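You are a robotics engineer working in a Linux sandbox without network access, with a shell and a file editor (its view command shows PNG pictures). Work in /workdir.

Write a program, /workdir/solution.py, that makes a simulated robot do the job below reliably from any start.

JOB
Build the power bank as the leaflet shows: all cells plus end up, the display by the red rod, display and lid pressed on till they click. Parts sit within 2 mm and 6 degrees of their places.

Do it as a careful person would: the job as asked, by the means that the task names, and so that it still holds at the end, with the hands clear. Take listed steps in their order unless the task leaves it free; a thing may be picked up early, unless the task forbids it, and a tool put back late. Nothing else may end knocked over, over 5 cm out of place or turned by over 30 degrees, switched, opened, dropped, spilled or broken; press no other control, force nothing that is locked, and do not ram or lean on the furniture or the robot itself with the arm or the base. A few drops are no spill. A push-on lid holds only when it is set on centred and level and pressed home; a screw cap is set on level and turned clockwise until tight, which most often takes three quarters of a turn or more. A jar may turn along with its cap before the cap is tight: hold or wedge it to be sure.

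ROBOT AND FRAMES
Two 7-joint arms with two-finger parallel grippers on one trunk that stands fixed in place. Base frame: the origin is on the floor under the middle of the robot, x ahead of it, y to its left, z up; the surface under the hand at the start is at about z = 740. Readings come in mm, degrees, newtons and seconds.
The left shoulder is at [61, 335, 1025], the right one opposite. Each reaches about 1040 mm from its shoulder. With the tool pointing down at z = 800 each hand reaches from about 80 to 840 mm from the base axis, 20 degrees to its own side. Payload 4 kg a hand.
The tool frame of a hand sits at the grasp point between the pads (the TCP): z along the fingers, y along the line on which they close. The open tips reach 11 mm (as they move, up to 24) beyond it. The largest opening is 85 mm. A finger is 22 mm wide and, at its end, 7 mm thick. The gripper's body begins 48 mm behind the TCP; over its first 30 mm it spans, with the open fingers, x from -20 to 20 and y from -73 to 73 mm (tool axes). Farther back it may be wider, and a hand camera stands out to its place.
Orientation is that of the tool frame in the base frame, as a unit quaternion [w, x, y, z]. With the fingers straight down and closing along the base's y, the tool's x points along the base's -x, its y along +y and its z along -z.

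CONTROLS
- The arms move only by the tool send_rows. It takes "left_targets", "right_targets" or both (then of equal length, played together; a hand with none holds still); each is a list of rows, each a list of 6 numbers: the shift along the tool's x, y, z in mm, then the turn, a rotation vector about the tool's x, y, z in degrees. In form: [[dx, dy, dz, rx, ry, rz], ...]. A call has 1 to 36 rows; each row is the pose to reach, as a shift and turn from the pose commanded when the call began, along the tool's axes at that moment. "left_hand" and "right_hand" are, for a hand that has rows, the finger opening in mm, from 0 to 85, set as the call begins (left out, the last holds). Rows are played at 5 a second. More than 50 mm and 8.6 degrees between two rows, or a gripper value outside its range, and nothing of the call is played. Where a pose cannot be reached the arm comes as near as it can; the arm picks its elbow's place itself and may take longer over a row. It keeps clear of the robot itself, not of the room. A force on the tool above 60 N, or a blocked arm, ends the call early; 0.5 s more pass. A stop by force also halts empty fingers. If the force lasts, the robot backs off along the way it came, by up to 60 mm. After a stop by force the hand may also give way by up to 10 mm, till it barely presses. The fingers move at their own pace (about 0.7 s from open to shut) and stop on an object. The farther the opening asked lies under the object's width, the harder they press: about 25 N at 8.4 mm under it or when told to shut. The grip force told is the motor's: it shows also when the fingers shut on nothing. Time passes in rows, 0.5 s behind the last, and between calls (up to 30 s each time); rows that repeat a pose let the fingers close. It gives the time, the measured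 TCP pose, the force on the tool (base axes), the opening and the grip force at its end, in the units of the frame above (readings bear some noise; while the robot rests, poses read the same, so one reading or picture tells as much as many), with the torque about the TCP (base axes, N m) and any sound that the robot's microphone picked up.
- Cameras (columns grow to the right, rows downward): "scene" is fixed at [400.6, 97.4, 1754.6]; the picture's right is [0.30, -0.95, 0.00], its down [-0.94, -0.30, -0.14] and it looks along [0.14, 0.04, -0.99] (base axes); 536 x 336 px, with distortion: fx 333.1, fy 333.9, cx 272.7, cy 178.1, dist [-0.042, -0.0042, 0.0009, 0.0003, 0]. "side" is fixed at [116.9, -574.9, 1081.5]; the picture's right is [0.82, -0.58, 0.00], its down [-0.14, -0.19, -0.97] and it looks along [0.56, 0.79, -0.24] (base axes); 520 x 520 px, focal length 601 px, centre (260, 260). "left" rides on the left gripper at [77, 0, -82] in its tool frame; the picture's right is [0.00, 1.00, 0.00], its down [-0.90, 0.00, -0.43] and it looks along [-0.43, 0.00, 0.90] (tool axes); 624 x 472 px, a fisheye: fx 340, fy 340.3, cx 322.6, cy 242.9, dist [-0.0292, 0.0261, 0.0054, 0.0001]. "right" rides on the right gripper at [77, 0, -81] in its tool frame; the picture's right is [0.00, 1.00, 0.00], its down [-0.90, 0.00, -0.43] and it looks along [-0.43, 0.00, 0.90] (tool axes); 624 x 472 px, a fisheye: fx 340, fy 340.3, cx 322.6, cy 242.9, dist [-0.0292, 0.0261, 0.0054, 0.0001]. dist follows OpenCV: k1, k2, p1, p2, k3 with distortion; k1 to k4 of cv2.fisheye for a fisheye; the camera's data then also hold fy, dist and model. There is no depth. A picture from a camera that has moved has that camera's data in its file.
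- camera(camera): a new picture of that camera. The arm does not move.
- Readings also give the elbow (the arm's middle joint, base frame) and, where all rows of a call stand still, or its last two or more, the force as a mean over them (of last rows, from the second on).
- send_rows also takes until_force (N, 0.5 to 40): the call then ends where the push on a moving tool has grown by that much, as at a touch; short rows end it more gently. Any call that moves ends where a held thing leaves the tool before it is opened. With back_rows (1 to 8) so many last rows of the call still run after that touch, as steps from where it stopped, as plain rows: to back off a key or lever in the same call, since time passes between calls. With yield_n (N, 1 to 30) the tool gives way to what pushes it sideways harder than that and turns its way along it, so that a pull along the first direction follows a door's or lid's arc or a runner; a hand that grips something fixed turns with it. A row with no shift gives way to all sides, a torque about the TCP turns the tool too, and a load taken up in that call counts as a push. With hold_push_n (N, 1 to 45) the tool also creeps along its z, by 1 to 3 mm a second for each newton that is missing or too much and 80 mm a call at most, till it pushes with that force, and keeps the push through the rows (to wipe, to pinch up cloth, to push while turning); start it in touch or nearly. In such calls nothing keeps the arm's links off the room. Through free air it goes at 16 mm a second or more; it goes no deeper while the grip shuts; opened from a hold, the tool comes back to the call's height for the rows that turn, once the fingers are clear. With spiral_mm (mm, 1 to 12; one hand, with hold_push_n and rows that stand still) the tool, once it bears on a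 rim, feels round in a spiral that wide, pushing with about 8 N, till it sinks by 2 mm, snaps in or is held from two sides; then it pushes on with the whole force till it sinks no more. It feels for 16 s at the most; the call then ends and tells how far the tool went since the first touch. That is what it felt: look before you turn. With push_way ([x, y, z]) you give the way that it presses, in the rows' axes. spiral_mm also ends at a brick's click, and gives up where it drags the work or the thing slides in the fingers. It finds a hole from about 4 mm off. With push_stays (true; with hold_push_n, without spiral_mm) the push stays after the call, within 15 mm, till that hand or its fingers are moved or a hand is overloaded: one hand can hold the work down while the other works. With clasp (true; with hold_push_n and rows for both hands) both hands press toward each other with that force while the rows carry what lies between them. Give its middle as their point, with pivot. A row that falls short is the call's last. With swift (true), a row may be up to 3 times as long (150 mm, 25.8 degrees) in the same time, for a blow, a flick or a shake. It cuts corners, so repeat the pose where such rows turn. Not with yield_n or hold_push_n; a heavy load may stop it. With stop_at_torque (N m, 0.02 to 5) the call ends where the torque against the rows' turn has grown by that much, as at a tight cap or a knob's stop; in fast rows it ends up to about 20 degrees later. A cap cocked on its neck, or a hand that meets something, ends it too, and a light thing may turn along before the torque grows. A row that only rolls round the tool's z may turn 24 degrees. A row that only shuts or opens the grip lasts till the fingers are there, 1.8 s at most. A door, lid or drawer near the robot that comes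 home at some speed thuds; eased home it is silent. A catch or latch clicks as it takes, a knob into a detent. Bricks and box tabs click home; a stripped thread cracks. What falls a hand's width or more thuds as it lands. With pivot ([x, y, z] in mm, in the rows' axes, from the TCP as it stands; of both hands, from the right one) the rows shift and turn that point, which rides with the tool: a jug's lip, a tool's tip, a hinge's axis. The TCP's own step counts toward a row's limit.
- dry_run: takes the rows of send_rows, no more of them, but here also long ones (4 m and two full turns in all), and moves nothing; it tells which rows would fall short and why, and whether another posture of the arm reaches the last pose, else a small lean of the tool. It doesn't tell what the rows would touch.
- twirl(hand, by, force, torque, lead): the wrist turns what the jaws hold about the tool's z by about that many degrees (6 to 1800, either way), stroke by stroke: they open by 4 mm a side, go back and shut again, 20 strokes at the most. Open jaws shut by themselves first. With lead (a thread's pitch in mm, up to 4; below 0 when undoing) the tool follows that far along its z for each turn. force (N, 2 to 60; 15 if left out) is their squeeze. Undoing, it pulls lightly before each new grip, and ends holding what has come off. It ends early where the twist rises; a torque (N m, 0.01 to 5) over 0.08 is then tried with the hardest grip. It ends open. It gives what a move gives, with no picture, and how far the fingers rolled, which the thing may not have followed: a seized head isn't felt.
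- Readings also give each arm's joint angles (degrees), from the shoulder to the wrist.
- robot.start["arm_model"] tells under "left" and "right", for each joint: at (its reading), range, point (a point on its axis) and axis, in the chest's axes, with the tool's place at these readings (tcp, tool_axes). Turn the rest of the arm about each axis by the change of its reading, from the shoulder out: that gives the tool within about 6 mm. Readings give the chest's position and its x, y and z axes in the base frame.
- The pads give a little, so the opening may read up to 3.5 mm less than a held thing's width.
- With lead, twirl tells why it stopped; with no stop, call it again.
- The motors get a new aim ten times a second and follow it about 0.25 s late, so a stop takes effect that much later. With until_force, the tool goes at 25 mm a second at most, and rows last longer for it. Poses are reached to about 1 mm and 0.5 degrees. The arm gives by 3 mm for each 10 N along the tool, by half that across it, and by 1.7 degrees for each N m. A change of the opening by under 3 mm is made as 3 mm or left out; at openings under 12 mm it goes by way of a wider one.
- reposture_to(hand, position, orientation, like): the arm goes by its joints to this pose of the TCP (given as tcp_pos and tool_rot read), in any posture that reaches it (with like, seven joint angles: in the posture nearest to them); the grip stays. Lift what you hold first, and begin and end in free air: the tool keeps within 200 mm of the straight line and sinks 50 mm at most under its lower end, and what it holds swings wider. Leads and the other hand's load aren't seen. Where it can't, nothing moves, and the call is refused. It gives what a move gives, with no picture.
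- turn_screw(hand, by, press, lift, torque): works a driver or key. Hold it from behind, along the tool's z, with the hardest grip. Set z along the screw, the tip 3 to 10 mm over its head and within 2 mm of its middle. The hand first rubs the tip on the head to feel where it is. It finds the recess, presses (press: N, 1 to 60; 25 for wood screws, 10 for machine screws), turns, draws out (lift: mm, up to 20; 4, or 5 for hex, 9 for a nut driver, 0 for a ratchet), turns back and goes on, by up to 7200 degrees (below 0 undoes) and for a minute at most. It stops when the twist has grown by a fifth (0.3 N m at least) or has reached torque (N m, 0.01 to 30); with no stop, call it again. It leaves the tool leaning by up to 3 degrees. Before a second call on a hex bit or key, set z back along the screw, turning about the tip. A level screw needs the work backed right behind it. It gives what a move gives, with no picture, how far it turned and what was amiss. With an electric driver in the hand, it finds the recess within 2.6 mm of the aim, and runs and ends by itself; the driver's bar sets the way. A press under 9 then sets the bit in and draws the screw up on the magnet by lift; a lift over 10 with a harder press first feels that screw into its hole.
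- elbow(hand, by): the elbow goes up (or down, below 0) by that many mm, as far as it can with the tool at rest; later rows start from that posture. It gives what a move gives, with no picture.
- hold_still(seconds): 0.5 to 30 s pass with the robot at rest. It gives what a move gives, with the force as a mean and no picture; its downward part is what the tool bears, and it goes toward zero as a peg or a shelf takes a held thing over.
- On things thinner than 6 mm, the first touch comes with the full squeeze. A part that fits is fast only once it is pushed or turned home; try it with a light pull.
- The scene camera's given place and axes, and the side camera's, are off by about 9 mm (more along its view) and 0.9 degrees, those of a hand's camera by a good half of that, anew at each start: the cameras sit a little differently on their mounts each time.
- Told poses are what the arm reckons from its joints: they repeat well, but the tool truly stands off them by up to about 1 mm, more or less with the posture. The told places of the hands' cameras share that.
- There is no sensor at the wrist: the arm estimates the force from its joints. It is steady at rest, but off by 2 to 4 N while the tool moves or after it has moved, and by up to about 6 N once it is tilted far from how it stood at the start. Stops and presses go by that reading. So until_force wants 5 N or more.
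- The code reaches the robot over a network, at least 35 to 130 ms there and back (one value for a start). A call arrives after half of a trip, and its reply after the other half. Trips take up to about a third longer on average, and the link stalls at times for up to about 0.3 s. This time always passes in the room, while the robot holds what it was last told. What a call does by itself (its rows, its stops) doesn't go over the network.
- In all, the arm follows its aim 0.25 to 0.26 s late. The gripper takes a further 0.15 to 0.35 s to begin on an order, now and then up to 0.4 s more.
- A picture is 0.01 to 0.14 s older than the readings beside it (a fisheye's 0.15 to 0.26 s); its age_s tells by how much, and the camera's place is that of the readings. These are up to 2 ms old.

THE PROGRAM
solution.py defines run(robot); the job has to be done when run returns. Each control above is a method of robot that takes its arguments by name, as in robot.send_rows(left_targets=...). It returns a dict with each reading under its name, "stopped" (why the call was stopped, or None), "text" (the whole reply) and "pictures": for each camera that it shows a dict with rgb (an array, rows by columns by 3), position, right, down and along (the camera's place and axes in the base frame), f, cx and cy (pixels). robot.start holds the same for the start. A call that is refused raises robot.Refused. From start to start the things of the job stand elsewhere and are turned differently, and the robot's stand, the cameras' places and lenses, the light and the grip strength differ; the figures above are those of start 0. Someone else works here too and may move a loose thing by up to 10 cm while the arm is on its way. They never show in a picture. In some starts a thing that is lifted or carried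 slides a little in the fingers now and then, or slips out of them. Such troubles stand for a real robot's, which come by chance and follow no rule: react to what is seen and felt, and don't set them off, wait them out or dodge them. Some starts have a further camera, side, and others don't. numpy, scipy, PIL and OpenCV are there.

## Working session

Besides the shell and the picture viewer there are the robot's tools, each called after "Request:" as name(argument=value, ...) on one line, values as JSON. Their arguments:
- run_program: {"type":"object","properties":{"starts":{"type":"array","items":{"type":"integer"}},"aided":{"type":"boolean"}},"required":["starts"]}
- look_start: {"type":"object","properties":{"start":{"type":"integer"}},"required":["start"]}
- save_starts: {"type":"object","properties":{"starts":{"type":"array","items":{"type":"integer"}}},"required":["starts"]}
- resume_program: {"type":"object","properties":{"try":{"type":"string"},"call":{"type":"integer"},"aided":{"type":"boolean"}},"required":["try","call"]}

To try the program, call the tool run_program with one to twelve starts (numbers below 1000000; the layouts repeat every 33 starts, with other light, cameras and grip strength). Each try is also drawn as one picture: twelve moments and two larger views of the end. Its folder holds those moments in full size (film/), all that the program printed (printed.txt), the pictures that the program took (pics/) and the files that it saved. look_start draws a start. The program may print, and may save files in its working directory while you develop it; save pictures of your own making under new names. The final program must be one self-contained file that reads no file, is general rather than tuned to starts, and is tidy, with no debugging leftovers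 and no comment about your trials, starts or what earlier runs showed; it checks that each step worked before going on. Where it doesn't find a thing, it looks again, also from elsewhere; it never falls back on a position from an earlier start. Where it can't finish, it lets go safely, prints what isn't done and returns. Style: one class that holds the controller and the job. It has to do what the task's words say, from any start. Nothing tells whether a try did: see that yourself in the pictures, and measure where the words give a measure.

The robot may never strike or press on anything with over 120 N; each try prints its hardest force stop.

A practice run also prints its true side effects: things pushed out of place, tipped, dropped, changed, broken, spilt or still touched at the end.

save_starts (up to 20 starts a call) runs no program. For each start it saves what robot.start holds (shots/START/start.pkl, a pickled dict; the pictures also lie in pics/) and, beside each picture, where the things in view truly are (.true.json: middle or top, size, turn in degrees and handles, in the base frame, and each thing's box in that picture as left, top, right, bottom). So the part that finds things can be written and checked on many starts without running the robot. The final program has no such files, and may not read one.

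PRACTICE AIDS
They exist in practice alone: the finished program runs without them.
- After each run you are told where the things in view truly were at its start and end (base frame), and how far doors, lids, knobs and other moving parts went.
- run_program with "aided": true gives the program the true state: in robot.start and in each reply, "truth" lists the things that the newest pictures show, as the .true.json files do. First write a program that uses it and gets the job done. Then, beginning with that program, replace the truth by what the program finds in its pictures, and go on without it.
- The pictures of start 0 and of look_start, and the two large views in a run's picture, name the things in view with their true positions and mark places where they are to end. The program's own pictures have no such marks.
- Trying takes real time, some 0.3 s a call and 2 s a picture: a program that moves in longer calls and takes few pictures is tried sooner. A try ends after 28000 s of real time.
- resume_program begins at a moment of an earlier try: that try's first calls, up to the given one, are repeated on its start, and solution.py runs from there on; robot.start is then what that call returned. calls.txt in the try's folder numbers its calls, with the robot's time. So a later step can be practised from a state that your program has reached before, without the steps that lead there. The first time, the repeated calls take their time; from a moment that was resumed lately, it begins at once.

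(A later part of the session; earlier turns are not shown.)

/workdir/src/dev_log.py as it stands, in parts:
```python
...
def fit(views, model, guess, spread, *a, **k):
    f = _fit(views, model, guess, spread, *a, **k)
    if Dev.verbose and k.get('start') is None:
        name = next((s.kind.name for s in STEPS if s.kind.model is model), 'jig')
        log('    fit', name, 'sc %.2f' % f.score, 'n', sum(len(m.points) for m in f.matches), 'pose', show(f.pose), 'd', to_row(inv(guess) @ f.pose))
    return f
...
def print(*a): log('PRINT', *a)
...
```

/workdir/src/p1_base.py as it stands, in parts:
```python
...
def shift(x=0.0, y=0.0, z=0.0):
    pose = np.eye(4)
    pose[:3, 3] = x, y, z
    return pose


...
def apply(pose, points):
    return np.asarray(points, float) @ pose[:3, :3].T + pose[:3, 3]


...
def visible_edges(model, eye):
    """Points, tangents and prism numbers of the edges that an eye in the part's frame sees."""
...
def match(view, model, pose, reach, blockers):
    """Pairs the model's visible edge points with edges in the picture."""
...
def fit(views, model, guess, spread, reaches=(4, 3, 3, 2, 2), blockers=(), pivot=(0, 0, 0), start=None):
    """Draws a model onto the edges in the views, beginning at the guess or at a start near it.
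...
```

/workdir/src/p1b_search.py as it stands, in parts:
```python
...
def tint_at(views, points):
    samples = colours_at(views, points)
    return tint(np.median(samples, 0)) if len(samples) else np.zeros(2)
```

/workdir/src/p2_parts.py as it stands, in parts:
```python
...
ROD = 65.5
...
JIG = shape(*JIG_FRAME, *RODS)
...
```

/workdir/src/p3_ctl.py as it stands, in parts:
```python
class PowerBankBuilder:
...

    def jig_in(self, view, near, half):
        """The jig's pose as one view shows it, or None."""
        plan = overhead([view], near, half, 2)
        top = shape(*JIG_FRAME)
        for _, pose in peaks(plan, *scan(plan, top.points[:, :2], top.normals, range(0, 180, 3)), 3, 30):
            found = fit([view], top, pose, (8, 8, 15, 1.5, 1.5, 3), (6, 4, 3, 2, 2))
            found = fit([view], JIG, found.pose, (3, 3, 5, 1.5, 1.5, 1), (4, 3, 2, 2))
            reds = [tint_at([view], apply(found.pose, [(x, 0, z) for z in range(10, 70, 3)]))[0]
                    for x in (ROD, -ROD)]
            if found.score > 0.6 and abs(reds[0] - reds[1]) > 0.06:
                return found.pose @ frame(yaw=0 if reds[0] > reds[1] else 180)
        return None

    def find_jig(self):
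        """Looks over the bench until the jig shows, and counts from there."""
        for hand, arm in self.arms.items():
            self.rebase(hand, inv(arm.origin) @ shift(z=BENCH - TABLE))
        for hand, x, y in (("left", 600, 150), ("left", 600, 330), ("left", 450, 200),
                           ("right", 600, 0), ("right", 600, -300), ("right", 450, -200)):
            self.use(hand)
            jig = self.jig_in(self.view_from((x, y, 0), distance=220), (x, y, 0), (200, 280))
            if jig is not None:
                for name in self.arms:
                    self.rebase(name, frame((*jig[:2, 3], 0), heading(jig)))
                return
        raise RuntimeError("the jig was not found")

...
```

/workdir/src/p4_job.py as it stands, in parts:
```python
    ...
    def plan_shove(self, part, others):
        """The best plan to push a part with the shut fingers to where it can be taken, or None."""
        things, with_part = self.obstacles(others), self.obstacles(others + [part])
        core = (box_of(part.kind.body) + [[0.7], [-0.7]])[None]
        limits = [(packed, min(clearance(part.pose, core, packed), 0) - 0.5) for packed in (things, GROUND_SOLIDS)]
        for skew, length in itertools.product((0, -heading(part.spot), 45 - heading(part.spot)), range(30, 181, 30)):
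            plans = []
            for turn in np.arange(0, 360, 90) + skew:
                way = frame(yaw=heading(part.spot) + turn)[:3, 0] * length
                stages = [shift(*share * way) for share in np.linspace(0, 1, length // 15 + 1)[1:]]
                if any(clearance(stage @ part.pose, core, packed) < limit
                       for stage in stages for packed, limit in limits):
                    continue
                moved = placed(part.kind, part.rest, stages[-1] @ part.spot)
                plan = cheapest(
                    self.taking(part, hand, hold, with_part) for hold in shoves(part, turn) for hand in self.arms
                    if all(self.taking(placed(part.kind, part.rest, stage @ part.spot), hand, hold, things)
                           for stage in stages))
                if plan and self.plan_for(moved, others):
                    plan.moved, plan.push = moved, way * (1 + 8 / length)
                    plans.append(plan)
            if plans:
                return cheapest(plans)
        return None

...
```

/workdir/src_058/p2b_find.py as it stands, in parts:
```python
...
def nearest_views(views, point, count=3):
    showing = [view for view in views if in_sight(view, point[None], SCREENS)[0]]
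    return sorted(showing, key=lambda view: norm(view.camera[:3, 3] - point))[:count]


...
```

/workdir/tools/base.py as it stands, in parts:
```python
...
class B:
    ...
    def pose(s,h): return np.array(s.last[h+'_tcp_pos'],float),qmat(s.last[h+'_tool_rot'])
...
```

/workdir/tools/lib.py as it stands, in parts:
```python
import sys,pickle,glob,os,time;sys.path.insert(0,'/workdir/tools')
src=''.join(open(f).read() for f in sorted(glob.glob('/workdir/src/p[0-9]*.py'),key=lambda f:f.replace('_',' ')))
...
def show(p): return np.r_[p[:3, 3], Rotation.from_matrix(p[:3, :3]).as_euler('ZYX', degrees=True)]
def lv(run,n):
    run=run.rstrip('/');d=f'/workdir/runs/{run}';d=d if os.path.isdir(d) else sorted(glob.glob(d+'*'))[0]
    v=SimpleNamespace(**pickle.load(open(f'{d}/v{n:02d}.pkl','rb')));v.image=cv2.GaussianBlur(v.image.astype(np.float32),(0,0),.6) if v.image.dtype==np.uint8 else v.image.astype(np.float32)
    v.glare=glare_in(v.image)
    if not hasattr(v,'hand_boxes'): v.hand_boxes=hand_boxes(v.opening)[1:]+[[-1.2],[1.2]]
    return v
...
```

```bash
cd /workdir; cat src/p1_base.py src/p1b_search.py; sed -n 1,94p src/p2_parts.py
```

```text
"""Builds the power bank of the leaflet, part by part, guided by the hand cameras.

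Poses are 4 x 4 matrices in mm. A part's frame has its origin in the middle of its
underside, z up and +x toward the end that belongs at the red rod.
"""
import functools
import itertools
from types import SimpleNamespace

import cv2
import numpy as np
from numpy.linalg import inv, norm
from scipy.ndimage import gaussian_filter, label, map_coordinates, maximum_filter1d
from scipy.optimize import least_squares, linprog
from scipy.spatial.transform import Rotation


# ---------------------------------------------------------------- poses

def frame(xyz=(0, 0, 0), yaw=0.0, pitch=0.0, roll=0.0):
    pose = np.eye(4)
    pose[:3, :3] = Rotation.from_euler("ZYX", [yaw, pitch, roll], degrees=True).as_matrix()
    pose[:3, 3] = xyz
    return pose


def shift(x=0.0, y=0.0, z=0.0):
    pose = np.eye(4)
    pose[:3, 3] = x, y, z
    return pose


def from_row(row):
    """Pose of a shift and a rotation vector in degrees."""
    pose = shift(*row[:3])
    pose[:3, :3] = cv2.Rodrigues(np.radians(np.asarray(row[3:], float)))[0]
    return pose


def to_row(pose):
    return np.r_[pose[:3, 3], Rotation.from_matrix(pose[:3, :3]).as_rotvec(degrees=True)]


def apply(pose, points):
    return np.asarray(points, float) @ pose[:3, :3].T + pose[:3, 3]


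def heading(pose):
    """Direction of a frame's x axis seen from above, robust to any lean of that axis."""
    return np.degrees(np.arctan2(-pose[0, 1], pose[1, 1]))


def lean(pose):
    return np.degrees(np.arccos(np.clip(abs(pose[2, 2]), 0, 1)))


def wrap(angle):
    return (angle + 180) % 360 - 180


def pointing(xyz, yaw, tilt=0.0, roll=0.0):
    """Tool pose with the camera looking toward yaw and the fingers tilted that way."""
    return frame(xyz, yaw, -tilt, roll) @ np.diag([-1.0, 1.0, -1.0, 1.0])


# ---------------------------------------------------------------- the gripper

MOUNT = frame((77, 0, -81.5), pitch=-25.5) @ frame(yaw=90)
WRIST = 309.5
UPPER_ARM, FOREARM, REACH = 420.8, 314.3, 718
BENCH = 740


def tip_length(opening):
    """How far the finger tips stand beyond the TCP."""
    return -33 + np.sqrt(57.5 ** 2 - (opening / 2 - 5.7) ** 2)


def hand_boxes(opening):
    """Boxes (low corner, high corner) round the camera, the body and both fingers, in the tool frame."""
    half, tip = opening / 2, tip_length(opening)
    knuckle = 63 + 0.25 * half
    boxes = [((45, -25, -115), (102, 25, -66)), ((-45, -45, -200), (45, 45, -78)),
             ((-20, -knuckle, -100), (20, knuckle, tip - 80)), ((-20, -40, -80), (20, 40, -48))]
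    for width, outer, back, front in ((11, half + 7.5, 16, 0), (11, half + 14, 38, 16), (20, half + 33, 55, 38),
                                      (20, (half + 35 + knuckle) / 2, 68, 55), (20, knuckle - 4, 80, 68)):
        boxes.append(((-width, half, tip - back), (width, outer, tip - front)))
        boxes.append(((-width, -outer, tip - back), (width, -half, tip - front)))
    return np.array(boxes, float)


# ---------------------------------------------------------------- shapes

def slab(x, half_x, half_y, radius, low, high, edges=""):
    """A prism with rounded corners. Letters of edges: t top outline, b bottom outline,
    s upright silhouette, h rim of a hole, o hides what lies behind it."""
    return SimpleNamespace(x=x, half=np.array([half_x, half_y], float), radius=radius,
                           low=low, high=high, edges=edges)


def disc(x, radius, low, high, edges=""):
    return slab(x, radius, radius, radius, low, high, edges)


def outline(prism, spacing=1.5):
    """Points and outward normals round a prism, seen from above."""
    straight = prism.half - prism.radius
    count = max(2, int(np.ceil(2 * prism.radius / spacing)))
    points, normals = [], []
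    for quarter, signs in enumerate(((1, 1), (-1, 1), (-1, -1), (1, -1))):
        angles = np.pi / 2 * (quarter + (np.arange(count) + 0.5) / count)
        arc = np.c_[np.cos(angles), np.sin(angles)]
        along = quarter % 2
        steps = int(2 * straight[along] / spacing)
        normal = np.eye(2)[1 - along] * signs[1 - along]
        side = np.tile(normal * prism.half, (steps, 1))
        side[:, along] = straight[along] * (2 * (np.arange(steps) + 0.5) / max(steps, 1) - 1)
        points += [straight * signs + prism.radius * arc, side]
        normals += [arc, np.tile(normal, (steps, 1))]
    return np.vstack(points) + (prism.x, 0), np.vstack(normals)


def shape(*prisms):
    """Samples the level edges of the prisms once."""
    rows = []
    for index, prism in enumerate(prisms):
        points, normals = outline(prism)
        for letter, z, up in (("t", prism.high, 1), ("h", prism.high, 1), ("b", prism.low, -1)):
            if letter in prism.edges:
                rows.append(np.c_[points, np.full(len(points), z), normals,
                                  np.tile([up, letter != "h", index], (len(points), 1))])
    rows = np.vstack(rows)
    return SimpleNamespace(prisms=prisms, points=rows[:, :3], normals=rows[:, 3:5],
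                           up=rows[:, 5], solid=rows[:, 6] > 0, owner=rows[:, 7])


def box_of(prism):
    return np.array([(prism.x - prism.half[0], -prism.half[1], prism.low),
                     (prism.x + prism.half[0], prism.half[1], prism.high)])


def free_share(starts, ends, boxes):
    """The share of each way from start to end that lies before the boxes; 1 where it misses them."""
    way = ends - starts
    way[np.abs(way) < 1e-9] = 1e-9
    first, second = ((np.reshape(boxes, (-1, 2, 3))[:, corner, None] - starts) / way for corner in (0, 1))
    enter, leave = np.minimum(first, second).max(2), np.maximum(first, second).min(2)
    return np.where((enter < leave) & (leave > 0), enter, 1).min(0, initial=1)


def visible_edges(model, eye):
    """Points, tangents and prism numbers of the edges that an eye in the part's frame sees."""
    facing = np.sum(model.normals * (eye[:2] - model.points[:, :2]), 1) > 0
    seen = (facing & model.solid) | (model.up * (eye[2] - model.points[:, 2]) > 0)
    points, owners = [model.points[seen]], [model.owner[seen]]
    tangents = [np.c_[-model.normals[seen, 1], model.normals[seen, 0], np.zeros(seen.sum())]]
    for index, prism in enumerate(model.prisms):
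        if "s" not in prism.edges:
            continue
        heights = np.arange(prism.low + 0.75, prism.high, 1.5)
        for sx, sy, side in itertools.product((1, -1), repeat=3):
            centre = (prism.half - prism.radius) * (sx, sy) + (prism.x, 0)
            dx, dy = eye[:2] - centre
            ratio = prism.radius / max(np.hypot(dx, dy), 1e-6)
            angle = np.arctan2(dy, dx) + side * np.arccos(min(ratio, 1))
            normal = np.array([np.cos(angle), np.sin(angle)])
            if ratio < 1 and normal[0] * sx > 0 and normal[1] * sy > 0:
                points.append(np.c_[np.tile(centre + prism.radius * normal, (len(heights), 1)), heights])
                tangents.append(np.tile([0, 0, 1.0], (len(heights), 1)))
                owners.append(np.full(len(heights), index))
    points, tangents, owners = np.vstack(points), np.vstack(tangents), np.concatenate(owners)
    seen = np.ones(len(points), bool)
    for index, prism in enumerate(model.prisms):
        if "o" in prism.edges:
            seen &= (owners == index) | (free_share(points, eye, box_of(prism) + [[0.15], [-0.15]]) == 1)
    return points[seen], tangents[seen], owners[seen]


# ---------------------------------------------------------------- edge fitting

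def project(view, points):
    """Pixels of points in the camera's frame (a fisheye)."""
    fx, fy, cx, cy, k1, k2, k3, k4 = view.lens
    radius = np.hypot(points[..., 0], points[..., 1]) + 1e-9
    angle = np.arctan2(radius, points[..., 2])
    square = angle * angle
    scale = angle * (1 + square * (k1 + square * (k2 + square * (k3 + square * k4)))) / radius
    return np.stack([fx * points[..., 0] * scale + cx, fy * points[..., 1] * scale + cy], -1)


def glare_in(image):
    """For each pixel, by what factor overexposure may have flattened the edges round it."""
    return np.clip(80 / (256 - cv2.erode(image.min(2), np.ones((7, 7)))), 1, 5)


def in_sight(view, points, blockers=()):
    """Which base-frame points lie in the picture, clear of the hand and of (pose, box) blockers."""
    pixels = project(view, apply(inv(view.camera), points))
    rows, columns = view.image.shape[:2]
    seen = ((pixels > 6) & (pixels < (columns - 7, rows - 7))).all(1)
    for pose, boxes in ((view.tool, view.hand_boxes), *blockers):
        back = inv(pose)
        seen[seen] = free_share(apply(back, points[seen]), apply(back, view.camera[:3, 3]), boxes) == 1
    return seen


def nearest_edge(image, pixels, normals, reach):
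    """Offset along each normal to the likeliest edge within reach, and that edge's contrast."""
    steps = np.arange(-reach - 1, reach + 1.01, 0.5)
    across = normals[:, ::-1] * (-1, 1)
    profile = 0
    for side in (-1, 0, 1):
        at = ((pixels + side * across)[:, None] + steps[:, None] * normals[:, None]).astype(np.float32)
        profile = profile + cv2.remap(image, at, None, cv2.INTER_CUBIC, borderMode=cv2.BORDER_REPLICATE) / 3
    slope, steps = norm(profile[:, 2:] - profile[:, :-2], axis=2), steps[2:-2]
    before, middle, after = slope[:, :-2], slope[:, 1:-1], slope[:, 2:]
    merit = ((middle >= before) & (middle > after)) * np.sqrt(middle) * np.exp(-(steps / reach) ** 2)
    best = np.arange(len(pixels)), merit.argmax(1)
    bend = np.minimum(before[best] - 2 * middle[best] + after[best], -1e-6)
    offsets = steps[best[1]] + 0.5 * np.clip(0.5 * (before[best] - after[best]) / bend, -0.5, 0.5)
    return offsets, np.where(merit[best] > 0, middle[best], 0)


def match(view, model, pose, reach, blockers):
    """Pairs the model's visible edge points with edges in the picture."""
    to_camera = inv(view.camera) @ pose
    points, tangents, owners = visible_edges(model, inv(to_camera)[:3, 3])
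    seen = in_sight(view, apply(pose, points), blockers)
    if seen.sum() < 4:
        return None
    points, tangents = points[seen], tangents[seen]
    pixels = project(view, apply(to_camera, points))
    along = project(view, apply(to_camera, points + 0.1 * tangents)) - pixels
    normals = along[:, ::-1] * (1, -1) / (norm(along, axis=1, keepdims=True) + 1e-12)
    offsets, contrast = nearest_edge(view.image, pixels, normals, reach)
    glare = view.glare[tuple(np.rint(pixels).astype(int).T[::-1])]
    contrast *= glare
    pull = np.stack([np.sum((project(view, apply(to_camera, points + 0.01 * axis)) - pixels) * normals, 1)
                     for axis in np.eye(3)], 1) / 0.01
    return SimpleNamespace(view=view, points=points, owners=owners[seen], pixels=pixels, normals=normals,
                           offsets=offsets, contrast=contrast, glare=glare,
                           jacobian=np.c_[pull, np.radians(np.cross(points, pull))])


def fit(views, model, guess, spread, reaches=(4, 3, 3, 2, 2), blockers=(), pivot=(0, 0, 0), start=None):
    """Draws a model onto the edges in the views, beginning at the guess or at a start near it.

    spread tells how far the guess may be off at the pivot, as a row in the part's frame. The
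    result has the pose and its score: the share of visible edge points that lie on an edge.
    """
    lever = np.eye(6)
    lever[:3, 3:] = np.radians(np.cross(pivot, np.eye(3)))
    stiffness = lever.T @ np.diag(1 / np.square(np.asarray(spread, float))) @ lever
    pose = guess if start is None else start
    for reach in reaches:
        matches = [m for m in (match(view, model, pose, reach, blockers) for view in views) if m]
        if not matches:
            return SimpleNamespace(pose=guess, score=0.0, matches=[])
        jacobian, offsets, contrast, glare = (
            np.concatenate([getattr(m, name) for m in matches])
            for name in ("jacobian", "offsets", "contrast", "glare"))
        strayed, step = to_row(inv(guess) @ pose), np.zeros(6)
        for scale in reach / np.array([2, 3, 5, 6]):
            trust = np.clip(contrast / 25, 0, 1) ** 2 / (1 + ((offsets - jacobian @ step) / scale) ** 2) ** 2
            step = np.linalg.solve(jacobian.T @ (jacobian * trust[:, None]) + stiffness,
                                   jacobian.T @ (trust * offsets) - stiffness @ strayed)
        pose = pose @ from_row(step)
    on_edge = np.exp(-((offsets - jacobian @ step) / 0.8) ** 2) * np.clip(contrast / 12, 0, 1)
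    return SimpleNamespace(pose=pose, score=np.average(on_edge, weights=1 / glare), matches=matches,
                           guess=guess, spread=spread)


def improved(found, views, model, hops, blockers=()):
    """Hops a fit off look-alike edges for as long as that raises its score."""
    while found.score > 0.3:
        other = max((fit(views, model, found.guess, found.spread, (3, 2, 2), blockers,
                         start=found.pose @ shift(*(sign * np.array(hop))))
                     for hop in hops for sign in (1, -1)), key=lambda other: other.score)
        if other.score < found.score + 0.02:
            break
        found = other
    return found


# ---------------------------------------------------------------- searching from above

def tint(colours):
    """Red and blue against green, as shares of the brightness."""
    return (colours[..., ::2] - colours[..., 1:2]) / (colours.sum(-1, keepdims=True) + 30)


def overhead(views, centre, half, step):
    """The views laid onto the level of centre and blended: edge directions and tint for each cell."""
    xs, ys = (centre[k] + step * np.arange(-int(half[k] / step), int(half[k] / step) + 1) for k in (0, 1))
    grid = np.stack(np.broadcast_arrays(xs[None], ys[:, None], centre[2]), -1)
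    total, weights = 0, 0
    for view in views:
        coarse = grid[::4, ::4]
        rays = view.camera[:3, 3] - coarse
        weight = np.clip(rays[..., 2] / norm(rays, axis=-1) - 0.55, 0, 1) ** 2
        weight *= in_sight(view, coarse.reshape(-1, 3)).reshape(weight.shape)
        if not weight.any():
            continue
        weight = cv2.resize(cv2.erode(weight, np.ones((3, 3))), grid.shape[1::-1])[..., None]
        pixels = project(view, apply(inv(view.camera), grid)).astype(np.float32)
        colours = cv2.remap(cv2.GaussianBlur(view.image, (0, 0), 0.45 * step), pixels, None, cv2.INTER_LINEAR)
        glare = cv2.remap(view.glare, pixels, None, cv2.INTER_LINEAR, borderValue=1)[..., None]
        dx, dy = (glare * cv2.Sobel(np.log(colours + 25), cv2.CV_32F, k, 1 - k) / 8 for k in (1, 0))
        direction = np.stack([dx * dx - dy * dy, 2 * dx * dy], -1).sum(2)
        direction /= (dx * dx + dy * dy).sum(2, keepdims=True) + 0.06 ** 2
        weight /= glare
        total, weights = total + weight * np.dstack([direction, tint(colours)]), weights + weight
    blend = np.zeros((len(ys), len(xs), 4)) + total / (weights + 1e-3)
    return SimpleNamespace(grid=grid, step=step, maps=cv2.GaussianBlur(blend.astype(np.float32), (0, 0), 0.7))


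def scan(plan, points, normals, yaws):
    """How well an outline fits the plan's edges at each cell, at its best yaw, and that yaw."""
    size = int(norm(points, axis=1).max() / plan.step) + 2
    padded = np.pad(plan.maps[..., :2], ((size, size), (size, size), (0, 0)))
    best, best_yaw = np.full(plan.grid.shape[:2], -1.0), np.zeros(plan.grid.shape[:2])
    for yaw in yaws:
        turn = frame(yaw=yaw)[:2, :2]
        cells = np.rint(points @ turn.T / plan.step).astype(int) + size
        angles = 2 * (np.arctan2(normals[:, 1], normals[:, 0]) + np.radians(yaw))
        kernel = np.zeros((2 * size + 1, 2 * size + 1, 2), np.float32)
        np.add.at(kernel, (cells[:, 1], cells[:, 0]), np.c_[np.cos(angles), np.sin(angles)] / len(points))
        score = cv2.matchTemplate(padded, kernel, cv2.TM_CCORR)
        best_yaw[score > best] = yaw
        best = np.maximum(best, score)
    return best, best_yaw


def peaks(plan, score, yaws, count, apart):
    """The best places of a scan that lie apart, as (score, pose)."""
    score, found = score.copy(), []
    for _ in range(count):
        cell = np.unravel_index(score.argmax(), score.shape)
        found.append((score[cell], frame(plan.grid[cell], yaws[cell])))
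        cv2.circle(score, (int(cell[1]), int(cell[0])), int(apart / plan.step), -1, -1)
    return found


def colours_at(views, points):
    """Colours of base-frame points in the views that show them."""
    samples = [np.empty((0, 3))]
    for view in views:
        shown = points[in_sight(view, points)]
        columns, rows = np.rint(project(view, apply(inv(view.camera), shown))).astype(int).T
        samples.append(view.image[rows, columns])
    return np.vstack(samples)


def tint_at(views, points):
    samples = colours_at(views, points)
    return tint(np.median(samples, 0)) if len(samples) else np.zeros(2)


# ---------------------------------------------------------------- the bench, in the jig's frame

TABLE, MAT, CEILING = -16.5, -10.5, 110
SAG = 18
ROD = 65.5
PITCH = 20.8
BORES = PITCH * np.arange(-2.5, 3)

JIG_FRAME = [slab(0, 83, 24.6, 2.5, -10, 0, "t"), slab(0, 73.1, 14.6, 0.2, -5, 0, "h")]
RODS = [disc(x, 1.55, 4, 82, "s") for x in (-ROD, ROD)]
JIG = shape(*JIG_FRAME, *RODS)
RISERS = [(shift(y=110), slab(215, 50, 6.5, 0, MAT, -3.5)), (shift(y=52), slab(215, 50, 6.5, 0, MAT, -3.5))]
GROUND = [(shift(), slab(0, 2000, 2000, 0, -60, TABLE)), (shift(y=55), slab(0, 340, 160, 0, -60, MAT)), *RISERS]
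RINGS = [(shift(y=y), disc(x, 13.2, MAT, 0)) for x in (160, 215, 270) for y in (-5, -60)]
RING_BOXES = np.array([apply(pose, box_of(ring)) for pose, ring in RINGS])
MAT_BOXES = np.array([apply(pose, box_of(prism)) + [[-1], [1]] for pose, prism in GROUND[1:]])
SIGN = shift(y=209), slab(0, 40, 9, 0, MAT, 23)
LEAFLET = frame((0, 236, TABLE), roll=-28) @ shift(y=10), slab(-12, 252, 10, 0, 0, 320)
CHARGER = shift(y=98), slab(-525, 150, 45, 0, TABLE, 20)
CABLES = shift(y=-45), slab(-550, 152, 68, 0, TABLE, -11)
SCREENS = [(LEAFLET[0], box_of(LEAFLET[1]))]
FIXTURES = [
    (shift(), JIG_FRAME[0]), (shift(), slab(0, 71.5, 13.1, 8.5, 0, 4.2)),
    *[(shift(), disc(x, 2.5, 0, 85)) for x in (-ROD, ROD)],
    *RINGS, SIGN, LEAFLET, CHARGER, CABLES]
LOOK_ALIKES = [SIGN, LEAFLET, CHARGER, (shift(), JIG_FRAME[0])]
STACK = shift(), slab(0, 68, 6, 0, -10, 85)

# Regions to search: the spots that the right hand looks at (the left one mirrors them), middle and half size.
ON_MAT = ((100, 135), (300, 135), (300, -75), (100, -75)), (0, 20), (440, 260)
ROUND_MAT = ((100, -250), (340, -250), (500, -130), (500, 90)), (0, -80), (660, 360)


def ground_under(spot, half, things=()):
    """Points all over a foot of that half size, and the height under them of the ground or of low things on it."""
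    foot = np.array(list(itertools.product(np.linspace(-1, 1, 29), np.linspace(-1, 1, 9), [0]))) * (*half, 1)
    points, heights = apply(frame((*spot[:2, 3], 0), heading(spot)), foot), np.full(len(foot), TABLE)
    for pose, prism in [*GROUND, *things]:
        above, below = (apply(inv(pose), points + (0, 0, z)) for z in (50, -50))
        tops = (50 - 100 * free_share(above, below, box_of(prism))).round(1)
        heights = np.maximum(heights, tops) if tops.max() < 25 else heights
    return foot, heights


def settled(spot, half, things):
    """The ways in which a flat foot of that half size can come to rest at a spot, on the things or not, as poses."""
    planes = set()
    for foot, heights in (ground_under(spot, half), ground_under(spot, half, things)):
        planes |= {(height, 0, 0) for height in heights if np.mean(heights == height) > 0.4}
        if np.ptp(heights):
            planes |= {tuple(linprog((1, x, y), -np.c_[np.ones(len(foot)), foot[:, :2]], -heights,
                                     bounds=(None, None)).x.round(3))
                       for x, y in np.array([(0.08, 0), (-0.08, 0), (0, 0.3), (0, -0.3)]) * half}
    return [frame((*spot[:2, 3], z), heading(spot), *np.degrees(np.arctan((-along, across))))
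            for z, along, across in planes if np.hypot(along, across) < 0.7]


def solids(obstacles):
    """Packs (pose, prism) pairs into arrays."""
    return SimpleNamespace(
        centres=np.array([apply(pose, box_of(prism).mean(0)) for pose, prism in obstacles]),
        axes=np.array([pose[:3, :3].T for pose, _ in obstacles]),
        cores=np.array([(*(prism.half - prism.radius), (prism.high - prism.low) / 2) for _, prism in obstacles]),
        radii=np.array([prism.radius for _, prism in obstacles]))


def clearance(pose, boxes, packed):
    """Least gap between boxes that ride with the pose and the solids, by separating axes."""
    own = np.broadcast_to(pose[:3, :3].T, packed.axes.shape)
    crossed = np.cross(packed.axes[:, :, None], own[:, None]).reshape(-1, 9, 3) + (0, 0, 1e-6)
    axes = np.concatenate([packed.axes, own, crossed / norm(crossed, axis=2, keepdims=True)], 1)
    shares = np.abs(axes @ packed.axes.transpose(0, 2, 1))
    theirs = (shares * packed.cores[:, None]).sum(2) + packed.radii[:, None] * norm(shares[..., :2], axis=2)
    ours = np.abs(axes @ pose[:3, :3]) @ (boxes[:, 1] - boxes[:, 0]).T / 2
    apart = np.abs(axes @ apply(pose, boxes.mean(1)).T - axes @ packed.centres[..., None])
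    return (apart - ours - theirs[..., None]).max(1).min()


GROUND_SOLIDS = solids(GROUND)


# ---------------------------------------------------------------- the parts

def rod_holes(z):
    return [disc(x, 2.1, 0, z, "h") for x in (-ROD, ROD)]


def resting(body, pitch=0, roll=0):
    """A way to lie: the part's pose over the middle of its foot, and the foot's half size."""
    turn = frame(pitch=pitch, roll=roll) @ shift(z=-body.high / 2)
    spans = np.abs(turn[:3, :3]) @ (*body.half, body.high / 2)
    foot = np.maximum(spans[:2] - (0.3, 0.95 if abs(pitch) == 90 else 0) * np.array(body.radius), 0.5)
```

```bash
cd /workdir; cat src/p2b_find.py; cat tools/mk.sh; grep -n "matches\|\.pixels\|m\.points" tools/lib.py | cut -c1-200
```

```text
# ---------------------------------------------------------------- recognising parts

def nearest_views(views, point, count=3):
    showing = [view for view in views if in_sight(view, point[None], SCREENS)[0]]
    return sorted(showing, key=lambda view: norm(view.camera[:3, 3] - point))[:count]


def off_tint(tints, colour):
    """How far tints are from a colour, which glare may have paled."""
    share = np.clip(tints @ colour / (colour @ colour), 0.55, 1)
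    return norm(tints - share[..., None] * colour, axis=-1)


def off_colour(views, kind, pose):
    inside = itertools.product(*[np.linspace(low, high, count + 2)[1:-1]
                                 for low, high, count in zip(*box_of(kind.body), (15, 5, 3))])
    return off_tint(tint_at(views, apply(pose, list(inside))), kind.colour)


def shades(view, points):
    """Brightness at a grid of base-frame points."""
    pixels = project(view, apply(inv(view.camera), points)).astype(np.float32)
    return cv2.remap(view.image, pixels, None, cv2.INTER_LINEAR).sum(-1)


def cell_reversed(views, pose, blockers):
    """Whether the nearest view of an end has a cell the other way round: only the plus end has a button.

    A standing cell is judged from close by only, as it will be seen so before it is taken.
    """
    face = np.array([(r * np.cos(angle), r * np.sin(angle), 1)
                     for r in (1.2, 2.4, 3.2, 4, 4.8) for angle in np.arange(16) * np.pi / 8])
    for view in views:
        eye = apply(inv(pose), view.camera[:3, 3])
        end = 65 * (eye[2] > 32)
        points = apply(pose, face * (1, 1, end))
        seen = in_sight(view, points, [(shift(), MAT_BOXES), *blockers])
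        distance = norm(eye - (0, 0, end))
        if abs(eye[2] - end) > 0.4 * distance and seen.mean() > 0.5 and (distance < 220 or lean(pose) > 45):
            shade = shades(view, points[None, seen])[0]
            pattern = shade - face[seen] @ np.linalg.lstsq(face[seen], shade, rcond=None)[0]
            return (pattern.std() > 0.06 * shade.mean()) != (end > 0)
    return False


def display_reversed(views, pose):
    """Whether the battery sign on the display's face fits the views better the other way round."""
    grid = np.stack([*np.meshgrid(np.linspace(-16, 16, 129), np.linspace(-7, 7, 57)), np.full((57, 129), 8)], -1)
    marks = [(1, prism) for prism in DISPLAY.model.prisms[2:]] + [(-1, slab(-1.2, 9.9, 3.8, 0, 0, 8))]
    sign = sum(weight * (np.abs(grid[..., :2] - (prism.x, 0)) < prism.half).all(-1) for weight, prism in marks)
    sign = cv2.GaussianBlur(sign.astype(np.float32), (0, 0), 2)[5:-5, 12:-12]
    forward, backward = (sum(cv2.matchTemplate(shades(view, apply(pose, grid)), way, cv2.TM_CCOEFF_NORMED).max()
                             for view in views) for way in (sign, sign[:, ::-1].copy()))
    return backward > forward


def looks_reversed(views, kind, pose, blockers):
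    """Whether a part whose outline tells nothing of its ends lies the other way round."""
    views = nearest_views(views, apply(pose, box_of(kind.body).mean(0)), len(views))
    if kind is CELL:
        return cell_reversed(views, pose, blockers)
    return kind is DISPLAY and display_reversed(views[:3], pose)


def examine(views, kind, rest, spot, things, blockers=SCREENS, earlier=()):
    """The part that rests about at a spot among the things, tried at each turn that may look alike."""
    axes = np.abs(rest.pose[:3, :3].T)
    stubby = kind is BUTTON and not rest.upright
    hops = [axes @ (1.5, 0, 0), axes @ (0, 1.5, 0)] + [(PITCH, 0, 0)] * kind.repeating

    def best_of(grounds):
        fits = [fit(views, kind.model, ground @ rest.pose,
                    np.r_[axes @ (3, 3, 1.2), axes @ (4, 1.5, 3)] if lean(ground) > 0.5 else
                    np.r_[axes @ (3, 3, 0.4), axes @ (0.5, 0.3, 12 if stubby else 3)],
                    (6, 4, 3, 3, 2, 2), blockers) for ground in grounds]
        return improved(max(fits, key=lambda found: found.score), views, kind.model, hops, blockers)

    turns = range(0, 360, 30 if stubby and not earlier else 180 if kind.directed else 360)
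    grounds = [ground for turn in turns for ground in settled(spot @ frame(yaw=turn), rest.foot, things)]
    best = best_of(grounds + [spot] * bool(earlier or lean(spot) > 0.5))
    seen_in = [*views, *earlier]
    if looks_reversed(seen_in, kind, best.pose, blockers):
        pose = best.pose @ (frame((0, 0, 65), roll=180) if kind is CELL else frame(yaw=180))
        rest = min(kind.rests, key=lambda other: abs(other.pose[2, 2] - pose[2, 2]))
        best = best_of([pose @ inv(rest.pose)])
    stain = off_colour(views, kind, best.pose)
    return SimpleNamespace(kind=kind, rest=rest, spot=best.pose @ inv(rest.pose), pose=best.pose, views=seen_in,
                           score=best.score, stain=stain, shows=best.score > 0.38 and stain < kind.mottle)


def placed(kind, rest, spot):
    return SimpleNamespace(kind=kind, rest=rest, spot=spot, pose=spot @ rest.pose, views=[], score=1)


def on_look_alike(spot):
    """Whether a spot lies on a fixture whose edges can pass for a part's."""
    column = np.array([((-3, -3, TABLE), (3, 3, 15))])
    return clearance(shift(*spot[:2, 3]), column, solids(LOOK_ALIKES)) < 0


def search(views, kind, rest, centre, half, things, raised):
    """Places in a region at which the views may show a part, each with its merit; if raised, on top of things."""
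    points, tangents, _ = visible_edges(kind.model, apply(inv(rest.pose), (0, 0, 1e4)))
    points, tangents = apply(rest.pose, points), tangents @ rest.pose[:3, :3].T
    level = np.median(points[:, 2])
    keep = (np.abs(points[:, 2] - level) < 4) & (np.abs(tangents[:, 2]) < 0.5)
    length = np.ptp(points[:, 0])
    yaws = [0] if kind.round and rest.upright else range(0, 180, int(550 / max(length, 50)))
    found = []
    for floor in (MAT + 9, MAT + 18) if raised else (MAT, MAT + 7 if length > 100 and level < 5 else TABLE):
        plan = overhead(views, (*centre, floor - 1 + level), half, 2 if length > 100 else 1.5)
        score, best_yaw = scan(plan, points[keep, :2], tangents[keep][:, [1, 0]] * (1, -1), yaws)
        if norm(kind.colour) > 0.15 and kind is not CELL:
            score -= 2 * np.clip(off_tint(cv2.blur(plan.maps[..., 2:], (5, 5)), kind.colour) - 0.07, 0, 0.1)
        best = [peak for peak in peaks(plan, score, best_yaw, 25, 12 + length / 5) if not on_look_alike(peak[1])]
        for strength, spot in best[:5 if length > 100 else 14]:
            near = nearest_views(views, spot[:3, 3])
            if strength > 0.15 and near:
                part = examine(near, kind, rest, spot, things)
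                part.merit = part.score + strength - 3 * max(0, part.stain - 0.07)
                found += [part] if part.shows and not overlap(part, [STACK]) else []
    return found


def purple_share(views, grid):
    """For each point of a grid, the share of the views in which it has a cell's colour."""
    votes, count = 0, 0
    for view in views:
        purple = cv2.morphologyEx(np.uint8(off_tint(tint(view.image), CELL.colour) < 0.09),
                                  cv2.MORPH_CLOSE, np.ones((7, 7)))
        floor = grid[:, :, :1]
        seen = in_sight(view, floor.reshape(-1, 3), SCREENS).reshape(floor.shape[:3])
        seen &= norm(floor - view.camera[:3, 3], axis=-1) < 480
        pixels = project(view, apply(inv(view.camera), grid))
        shown = map_coordinates(purple, np.moveaxis(pixels[..., ::-1], -1, 0), float, order=0, cval=-1)
        seen = seen & (shown >= 0)
        votes, count = votes + seen * shown, count + seen
    return votes / np.maximum(count, 2.5)


def search_slanted(views, centre, half, things, cells):
    """Cells at any slant, other than the known ones, where several views agree on their colour."""
    origin, step = np.r_[np.subtract(centre, half), TABLE], 4
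    grid = origin + step * np.moveaxis(np.indices((half[0] // 2, half[1] // 2, 24)), 0, -1)
    share = purple_share(views, grid)
    for cell in cells:
        share[(np.abs(apply(inv(cell.pose), grid) - (0, 0, 32.5)) < (13, 13, 45)).all(-1)] = 0
    blobs, count = label(share > 0.6)
    share = gaussian_filter(share ** 2, 1)
    slants = [frame(yaw=yaw, pitch=pitch) for pitch in range(6, 91, 7) for yaw in range(0, 360, 10)]
    axes = np.array([slant[:3, 2] for slant in slants])[:, None] * np.linspace(-28, 28, 7)[:, None]
    found = []
    for middles in (grid[blobs == number] for number in range(1, count + 1)):
        if len(middles) > 60:
            lines = middles[::len(middles) // 400 + 1, None, None] + axes
            strength = map_coordinates(share, np.moveaxis(lines - origin, -1, 0) / step, order=1).mean(-1)
            middle, slant = np.unravel_index((strength * (lines[:, :, 0, 2] < 20)).argmax(), strength.shape)
            guess = shift(*lines[middle, slant, 3]) @ slants[slant] @ shift(z=-32.5)
            near = nearest_views(views, lines[middle, slant, 3], 4)
            pose = max((fit(near, CELL.model, guess @ shift(z=z), (5, 5, 5, 8, 8, 0.1), (8, 6, 4, 3, 2, 2), SCREENS,
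                            pivot=(0, 0, 32.5)) for z in (-6, 0, 6)), key=lambda other: other.score).pose
            rest = CELL.rests[int(lean(pose) > 45)]
            part = examine(near, CELL, rest, pose @ inv(rest.pose), things)
            part.merit = part.score + strength[middle, slant]
            found += [part] if part.shows and part.score > 0.5 else []
    return found


def bodies(part):
    return [(part.pose, prism) for prism in part.kind.solids]


def corners_of(pose, box):
    return apply(pose, list(itertools.product(*box.T)))


def top_of(part):
    return max(corners_of(part.pose, box_of(prism))[:, 2].max() for prism in part.kind.solids)


def overlap(part, things):
    """Whether a finding claims the room of one of the things."""
    core = box_of(part.kind.body) + [[1], [-1]] * np.array([3, 3, -3])
    return clearance(part.pose, core[None], solids(things)) < -2
cd /workdir/src; cat p1_base.py p1b_search.py p2_parts.py p2b_find.py p2c_hold.py p3_ctl.py p4_job.py p5_exec.py dev_base.py dev_log.py "$@" > ../solution.py; python3 -c "import ast;ast.parse(open('/workdir/solution.py').read())"; date
19:        for m in f.matches:
21:                for u,o,g in zip(m.pixels,m.offsets,m.contrast):
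```

```bash
cd /workdir; cp -r src src_066; cat > /tmp/e6.py <<'E'
import sys; sys.path.insert(0,'/workdir/tools'); from ed import *
rep('"""Points, tangents and prism numbers of the edges that an eye in the part\'s frame sees."""','"""Points and tangents of the edges that an eye in the part\'s frame sees."""')
rep("    return points[seen], tangents[seen], owners[seen]\n","    return points[seen], tangents[seen]\n")
rep("    points, tangents, owners = visible_edges(model, inv(to_camera)[:3, 3])\n","    points, tangents = visible_edges(model, inv(to_camera)[:3, 3])\n")
rep("    points, tangents, _ = visible_edges(","    points, tangents = visible_edges(")
rep('''    """Pairs the model's visible edge points with edges in the picture."""''','''    """For each visible edge point of a model: how far off the picture's edge is, how clear it is, the glare
    there and how the point moves with the pose. None if too little is in sight."""''')
rep('''    contrast *= glare
''','')
rep('''    return SimpleNamespace(view=view, points=points, owners=owners[seen], pixels=pixels, normals=normals,
                           offsets=offsets, contrast=contrast, glare=glare,
                           jacobian=np.c_[pull, np.radians(np.cross(points, pull))])
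''','''    return offsets, contrast * glare, glare, np.c_[pull, np.radians(np.cross(points, pull))]
''')
rep('''        matches = [m for m in (match(view, model, pose, reach, blockers) for view in views) if m]
        if not matches:
            return SimpleNamespace(pose=guess, score=0.0, matches=[])
        jacobian, offsets, contrast, glare = (
            np.concatenate([getattr(m, name) for m in matches])
            for name in ("jacobian", "offsets", "contrast", "glare"))
''','''        matches = list(filter(None, (match(view, model, pose, reach, blockers) for view in views)))
        if not matches:
            return SimpleNamespace(pose=guess, score=0.0, guess=guess, spread=spread)
        offsets, contrast, glare, jacobian = map(np.concatenate, zip(*matches))
''')
rep('''    return SimpleNamespace(pose=pose, score=np.average(on_edge, weights=1 / glare), matches=matches,
                           guess=guess, spread=spread)
''','''    return SimpleNamespace(pose=pose, score=np.average(on_edge, weights=1 / glare), guess=guess, spread=spread)
''')
rep('''        """The best plan to push a part with the shut fingers to where it can be taken, or None."""''','''        """The best plan to push a part with the shut fingers to where it can be taken, or None.

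        The push is square to the part if it can be, else square or diagonal to the jig.
        """''')
E
python3 /tmp/e6.py; sed -i "s/, 'n', sum(len(m.points) for m in f.matches)//" src/dev_log.py; sed -n 12,26p tools/lib.py | cut -c1-200; cd src; cat p1_base.py p1b_search.py p2_parts.py p2b_find.py p2c_hold.py p3_ctl.py p4_job.py p5_exec.py > /tmp/final.py; awk 'length>120{print FILENAME": "FNR": "length}' p*.py; cd ..; cat > /tmp/unused.py <<'E'
import ast,re,collections
src=open('/tmp/final.py').read();t=ast.parse(src)
names=collections.Counter(n.id for n in ast.walk(t) if isinstance(n,ast.Name) and isinstance(n.ctx,ast.Load))
attrs=collections.Counter(n.attr for n in ast.walk(t) if isinstance(n,ast.Attribute) and isinstance(n.ctx,ast.Load))
for n in ast.walk(t):
    if isinstance(n,(ast.Import,ast.ImportFrom)):
        for a in n.names:
            if not names[(a.asname or a.name)]: print('import',a.name)
    if isinstance(n,ast.FunctionDef):
        if not names[n.name] and not attrs[n.name]: print('func',n.name)
        used={m.id for m in ast.walk(n) if isinstance(m,ast.Name) and isinstance(m.ctx,ast.Load)}
        for a in n.args.args:
            if a.arg not in used: print('arg',n.name,a.arg)
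        for m in ast.walk(n):
            if isinstance(m,ast.Name) and isinstance(m.ctx,ast.Store) and m.id not in used and m.id!='_': print('local',n.name,m.id)
    if isinstance(n,ast.Call) and getattr(n.func,'id','')=='SimpleNamespace':
        for k in n.keywords:
            if k.arg and not attrs[k.arg]: print('field',k.arg,n.lineno)
for n in t.body:
    if isinstance(n,ast.Assign):
        for m in ast.walk(n.targets[0]):
            if isinstance(m,ast.Name) and not names[m.id]: print('const',m.id)
E
python3 /tmp/unused.py; bash tools/mk.sh; cd tools; export OMP_NUM_THREADS=1 OPENBLAS_NUM_THREADS=1; timeout 200 python3 t525.py 2>&1 | tail -8 | cut -c1-200
```

```text
    return v
def rgb(v): return gam(np.clip(v.image,0,255),.7)
def crop(v,X,r,size=400,fits=()):
    c=project(v,apply(inv(v.camera),X));s=size/(2*r)
    A=np.array([[s,0,size/2-s*c[0]],[0,s,size/2-s*c[1]]])
    im=cv2.warpAffine(rgb(v),A,(size,size),flags=cv2.INTER_CUBIC)
    for f in fits:
        for m in f.matches:
            if m.view is v:
                for u,o,g in zip(m.pixels,m.offsets,m.contrast):
                    q=A@np.r_[u,1];cv2.circle(im,(int(round(q[0])),int(round(q[1]))),1,(0,255,0) if abs(o)<.7 and g>8 else (255,0,0),0)
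    return im
CAL=pickle.load(open('/workdir/tools/cal17.pkl','rb'))
def survey17(s,idx=(7,8,9,10,17,18,19,20)):
    V=[lv(f'017_start{s}',i) for i in idx]
func run
func __init__
arg jig_in self
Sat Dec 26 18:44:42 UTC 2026
```

```bash
cd /workdir; cat > /tmp/e7.py <<'E'
import sys,re,textwrap; sys.path.insert(0,'/workdir/tools'); from ed import *
p='/workdir/src/p3_ctl.py';s=open(p).read()
a=s.index('    def jig_in(self');b=s.index('    def find_jig(self')
body=textwrap.dedent(s[a:b]).replace('jig_in(self, ','jig_in(').rstrip()+'\n\n\n'
body=body.replace('''        reds = [tint_at([view], apply(found.pose, [(x, 0, z) for z in range(10, 70, 3)]))[0]
                for x in (ROD, -ROD)]
''','''        reds = [tint_at([view], apply(found.pose, [(x, 0, z) for z in range(10, 70, 3)]))[0] for x in (ROD, -ROD)]
''')
open(p,'w').write((s[:a]+s[b:]).replace('self.jig_in(','jig_in('))
rep('def nearest_views(views',body+'def nearest_views(views')
rep('- recognising parts','- recognising things')
E
python3 /tmp/e7.py; sed -n 1,22p src/p2b_find.py; sed -i '/^    for f in fits:/,/cv2.circle(im/d' tools/lib.py; bash tools/mk.sh; cd tools; export OMP_NUM_THREADS=1 OPENBLAS_NUM_THREADS=1; cat > tq.py <<'E'
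from lib import *
v=lv('058_start525',3);print(show(jig_in(v,(0,0,0),(115,55))))
f=fit([v],JIG,shift(),(1,1,.5,.1,.1,.4));print(f.score,show(f.pose))
E
timeout 100 python3 tq.py
```

```text
# ---------------------------------------------------------------- recognising things

def jig_in(view, near, half):
    """The jig's pose as one view shows it, or None."""
    plan = overhead([view], near, half, 2)
    top = shape(*JIG_FRAME)
    for _, pose in peaks(plan, *scan(plan, top.points[:, :2], top.normals, range(0, 180, 3)), 3, 30):
        found = fit([view], top, pose, (8, 8, 15, 1.5, 1.5, 3), (6, 4, 3, 2, 2))
        found = fit([view], JIG, found.pose, (3, 3, 5, 1.5, 1.5, 1), (4, 3, 2, 2))
        reds = [tint_at([view], apply(found.pose, [(x, 0, z) for z in range(10, 70, 3)]))[0] for x in (ROD, -ROD)]
        if found.score > 0.6 and abs(reds[0] - reds[1]) > 0.06:
            return found.pose @ frame(yaw=0 if reds[0] > reds[1] else 180)
    return None


def nearest_views(views, point, count=3):
    showing = [view for view in views if in_sight(view, point[None], SCREENS)[0]]
    return sorted(showing, key=lambda view: norm(view.camera[:3, 3] - point))[:count]


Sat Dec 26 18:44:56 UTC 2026
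[ 0.94 -0.05 -0.89 -0.12 -1.39  0.12]
0.5912350559596888 [ 0.96 -0.03 -0.07  0.08  0.02 -0.02]
```

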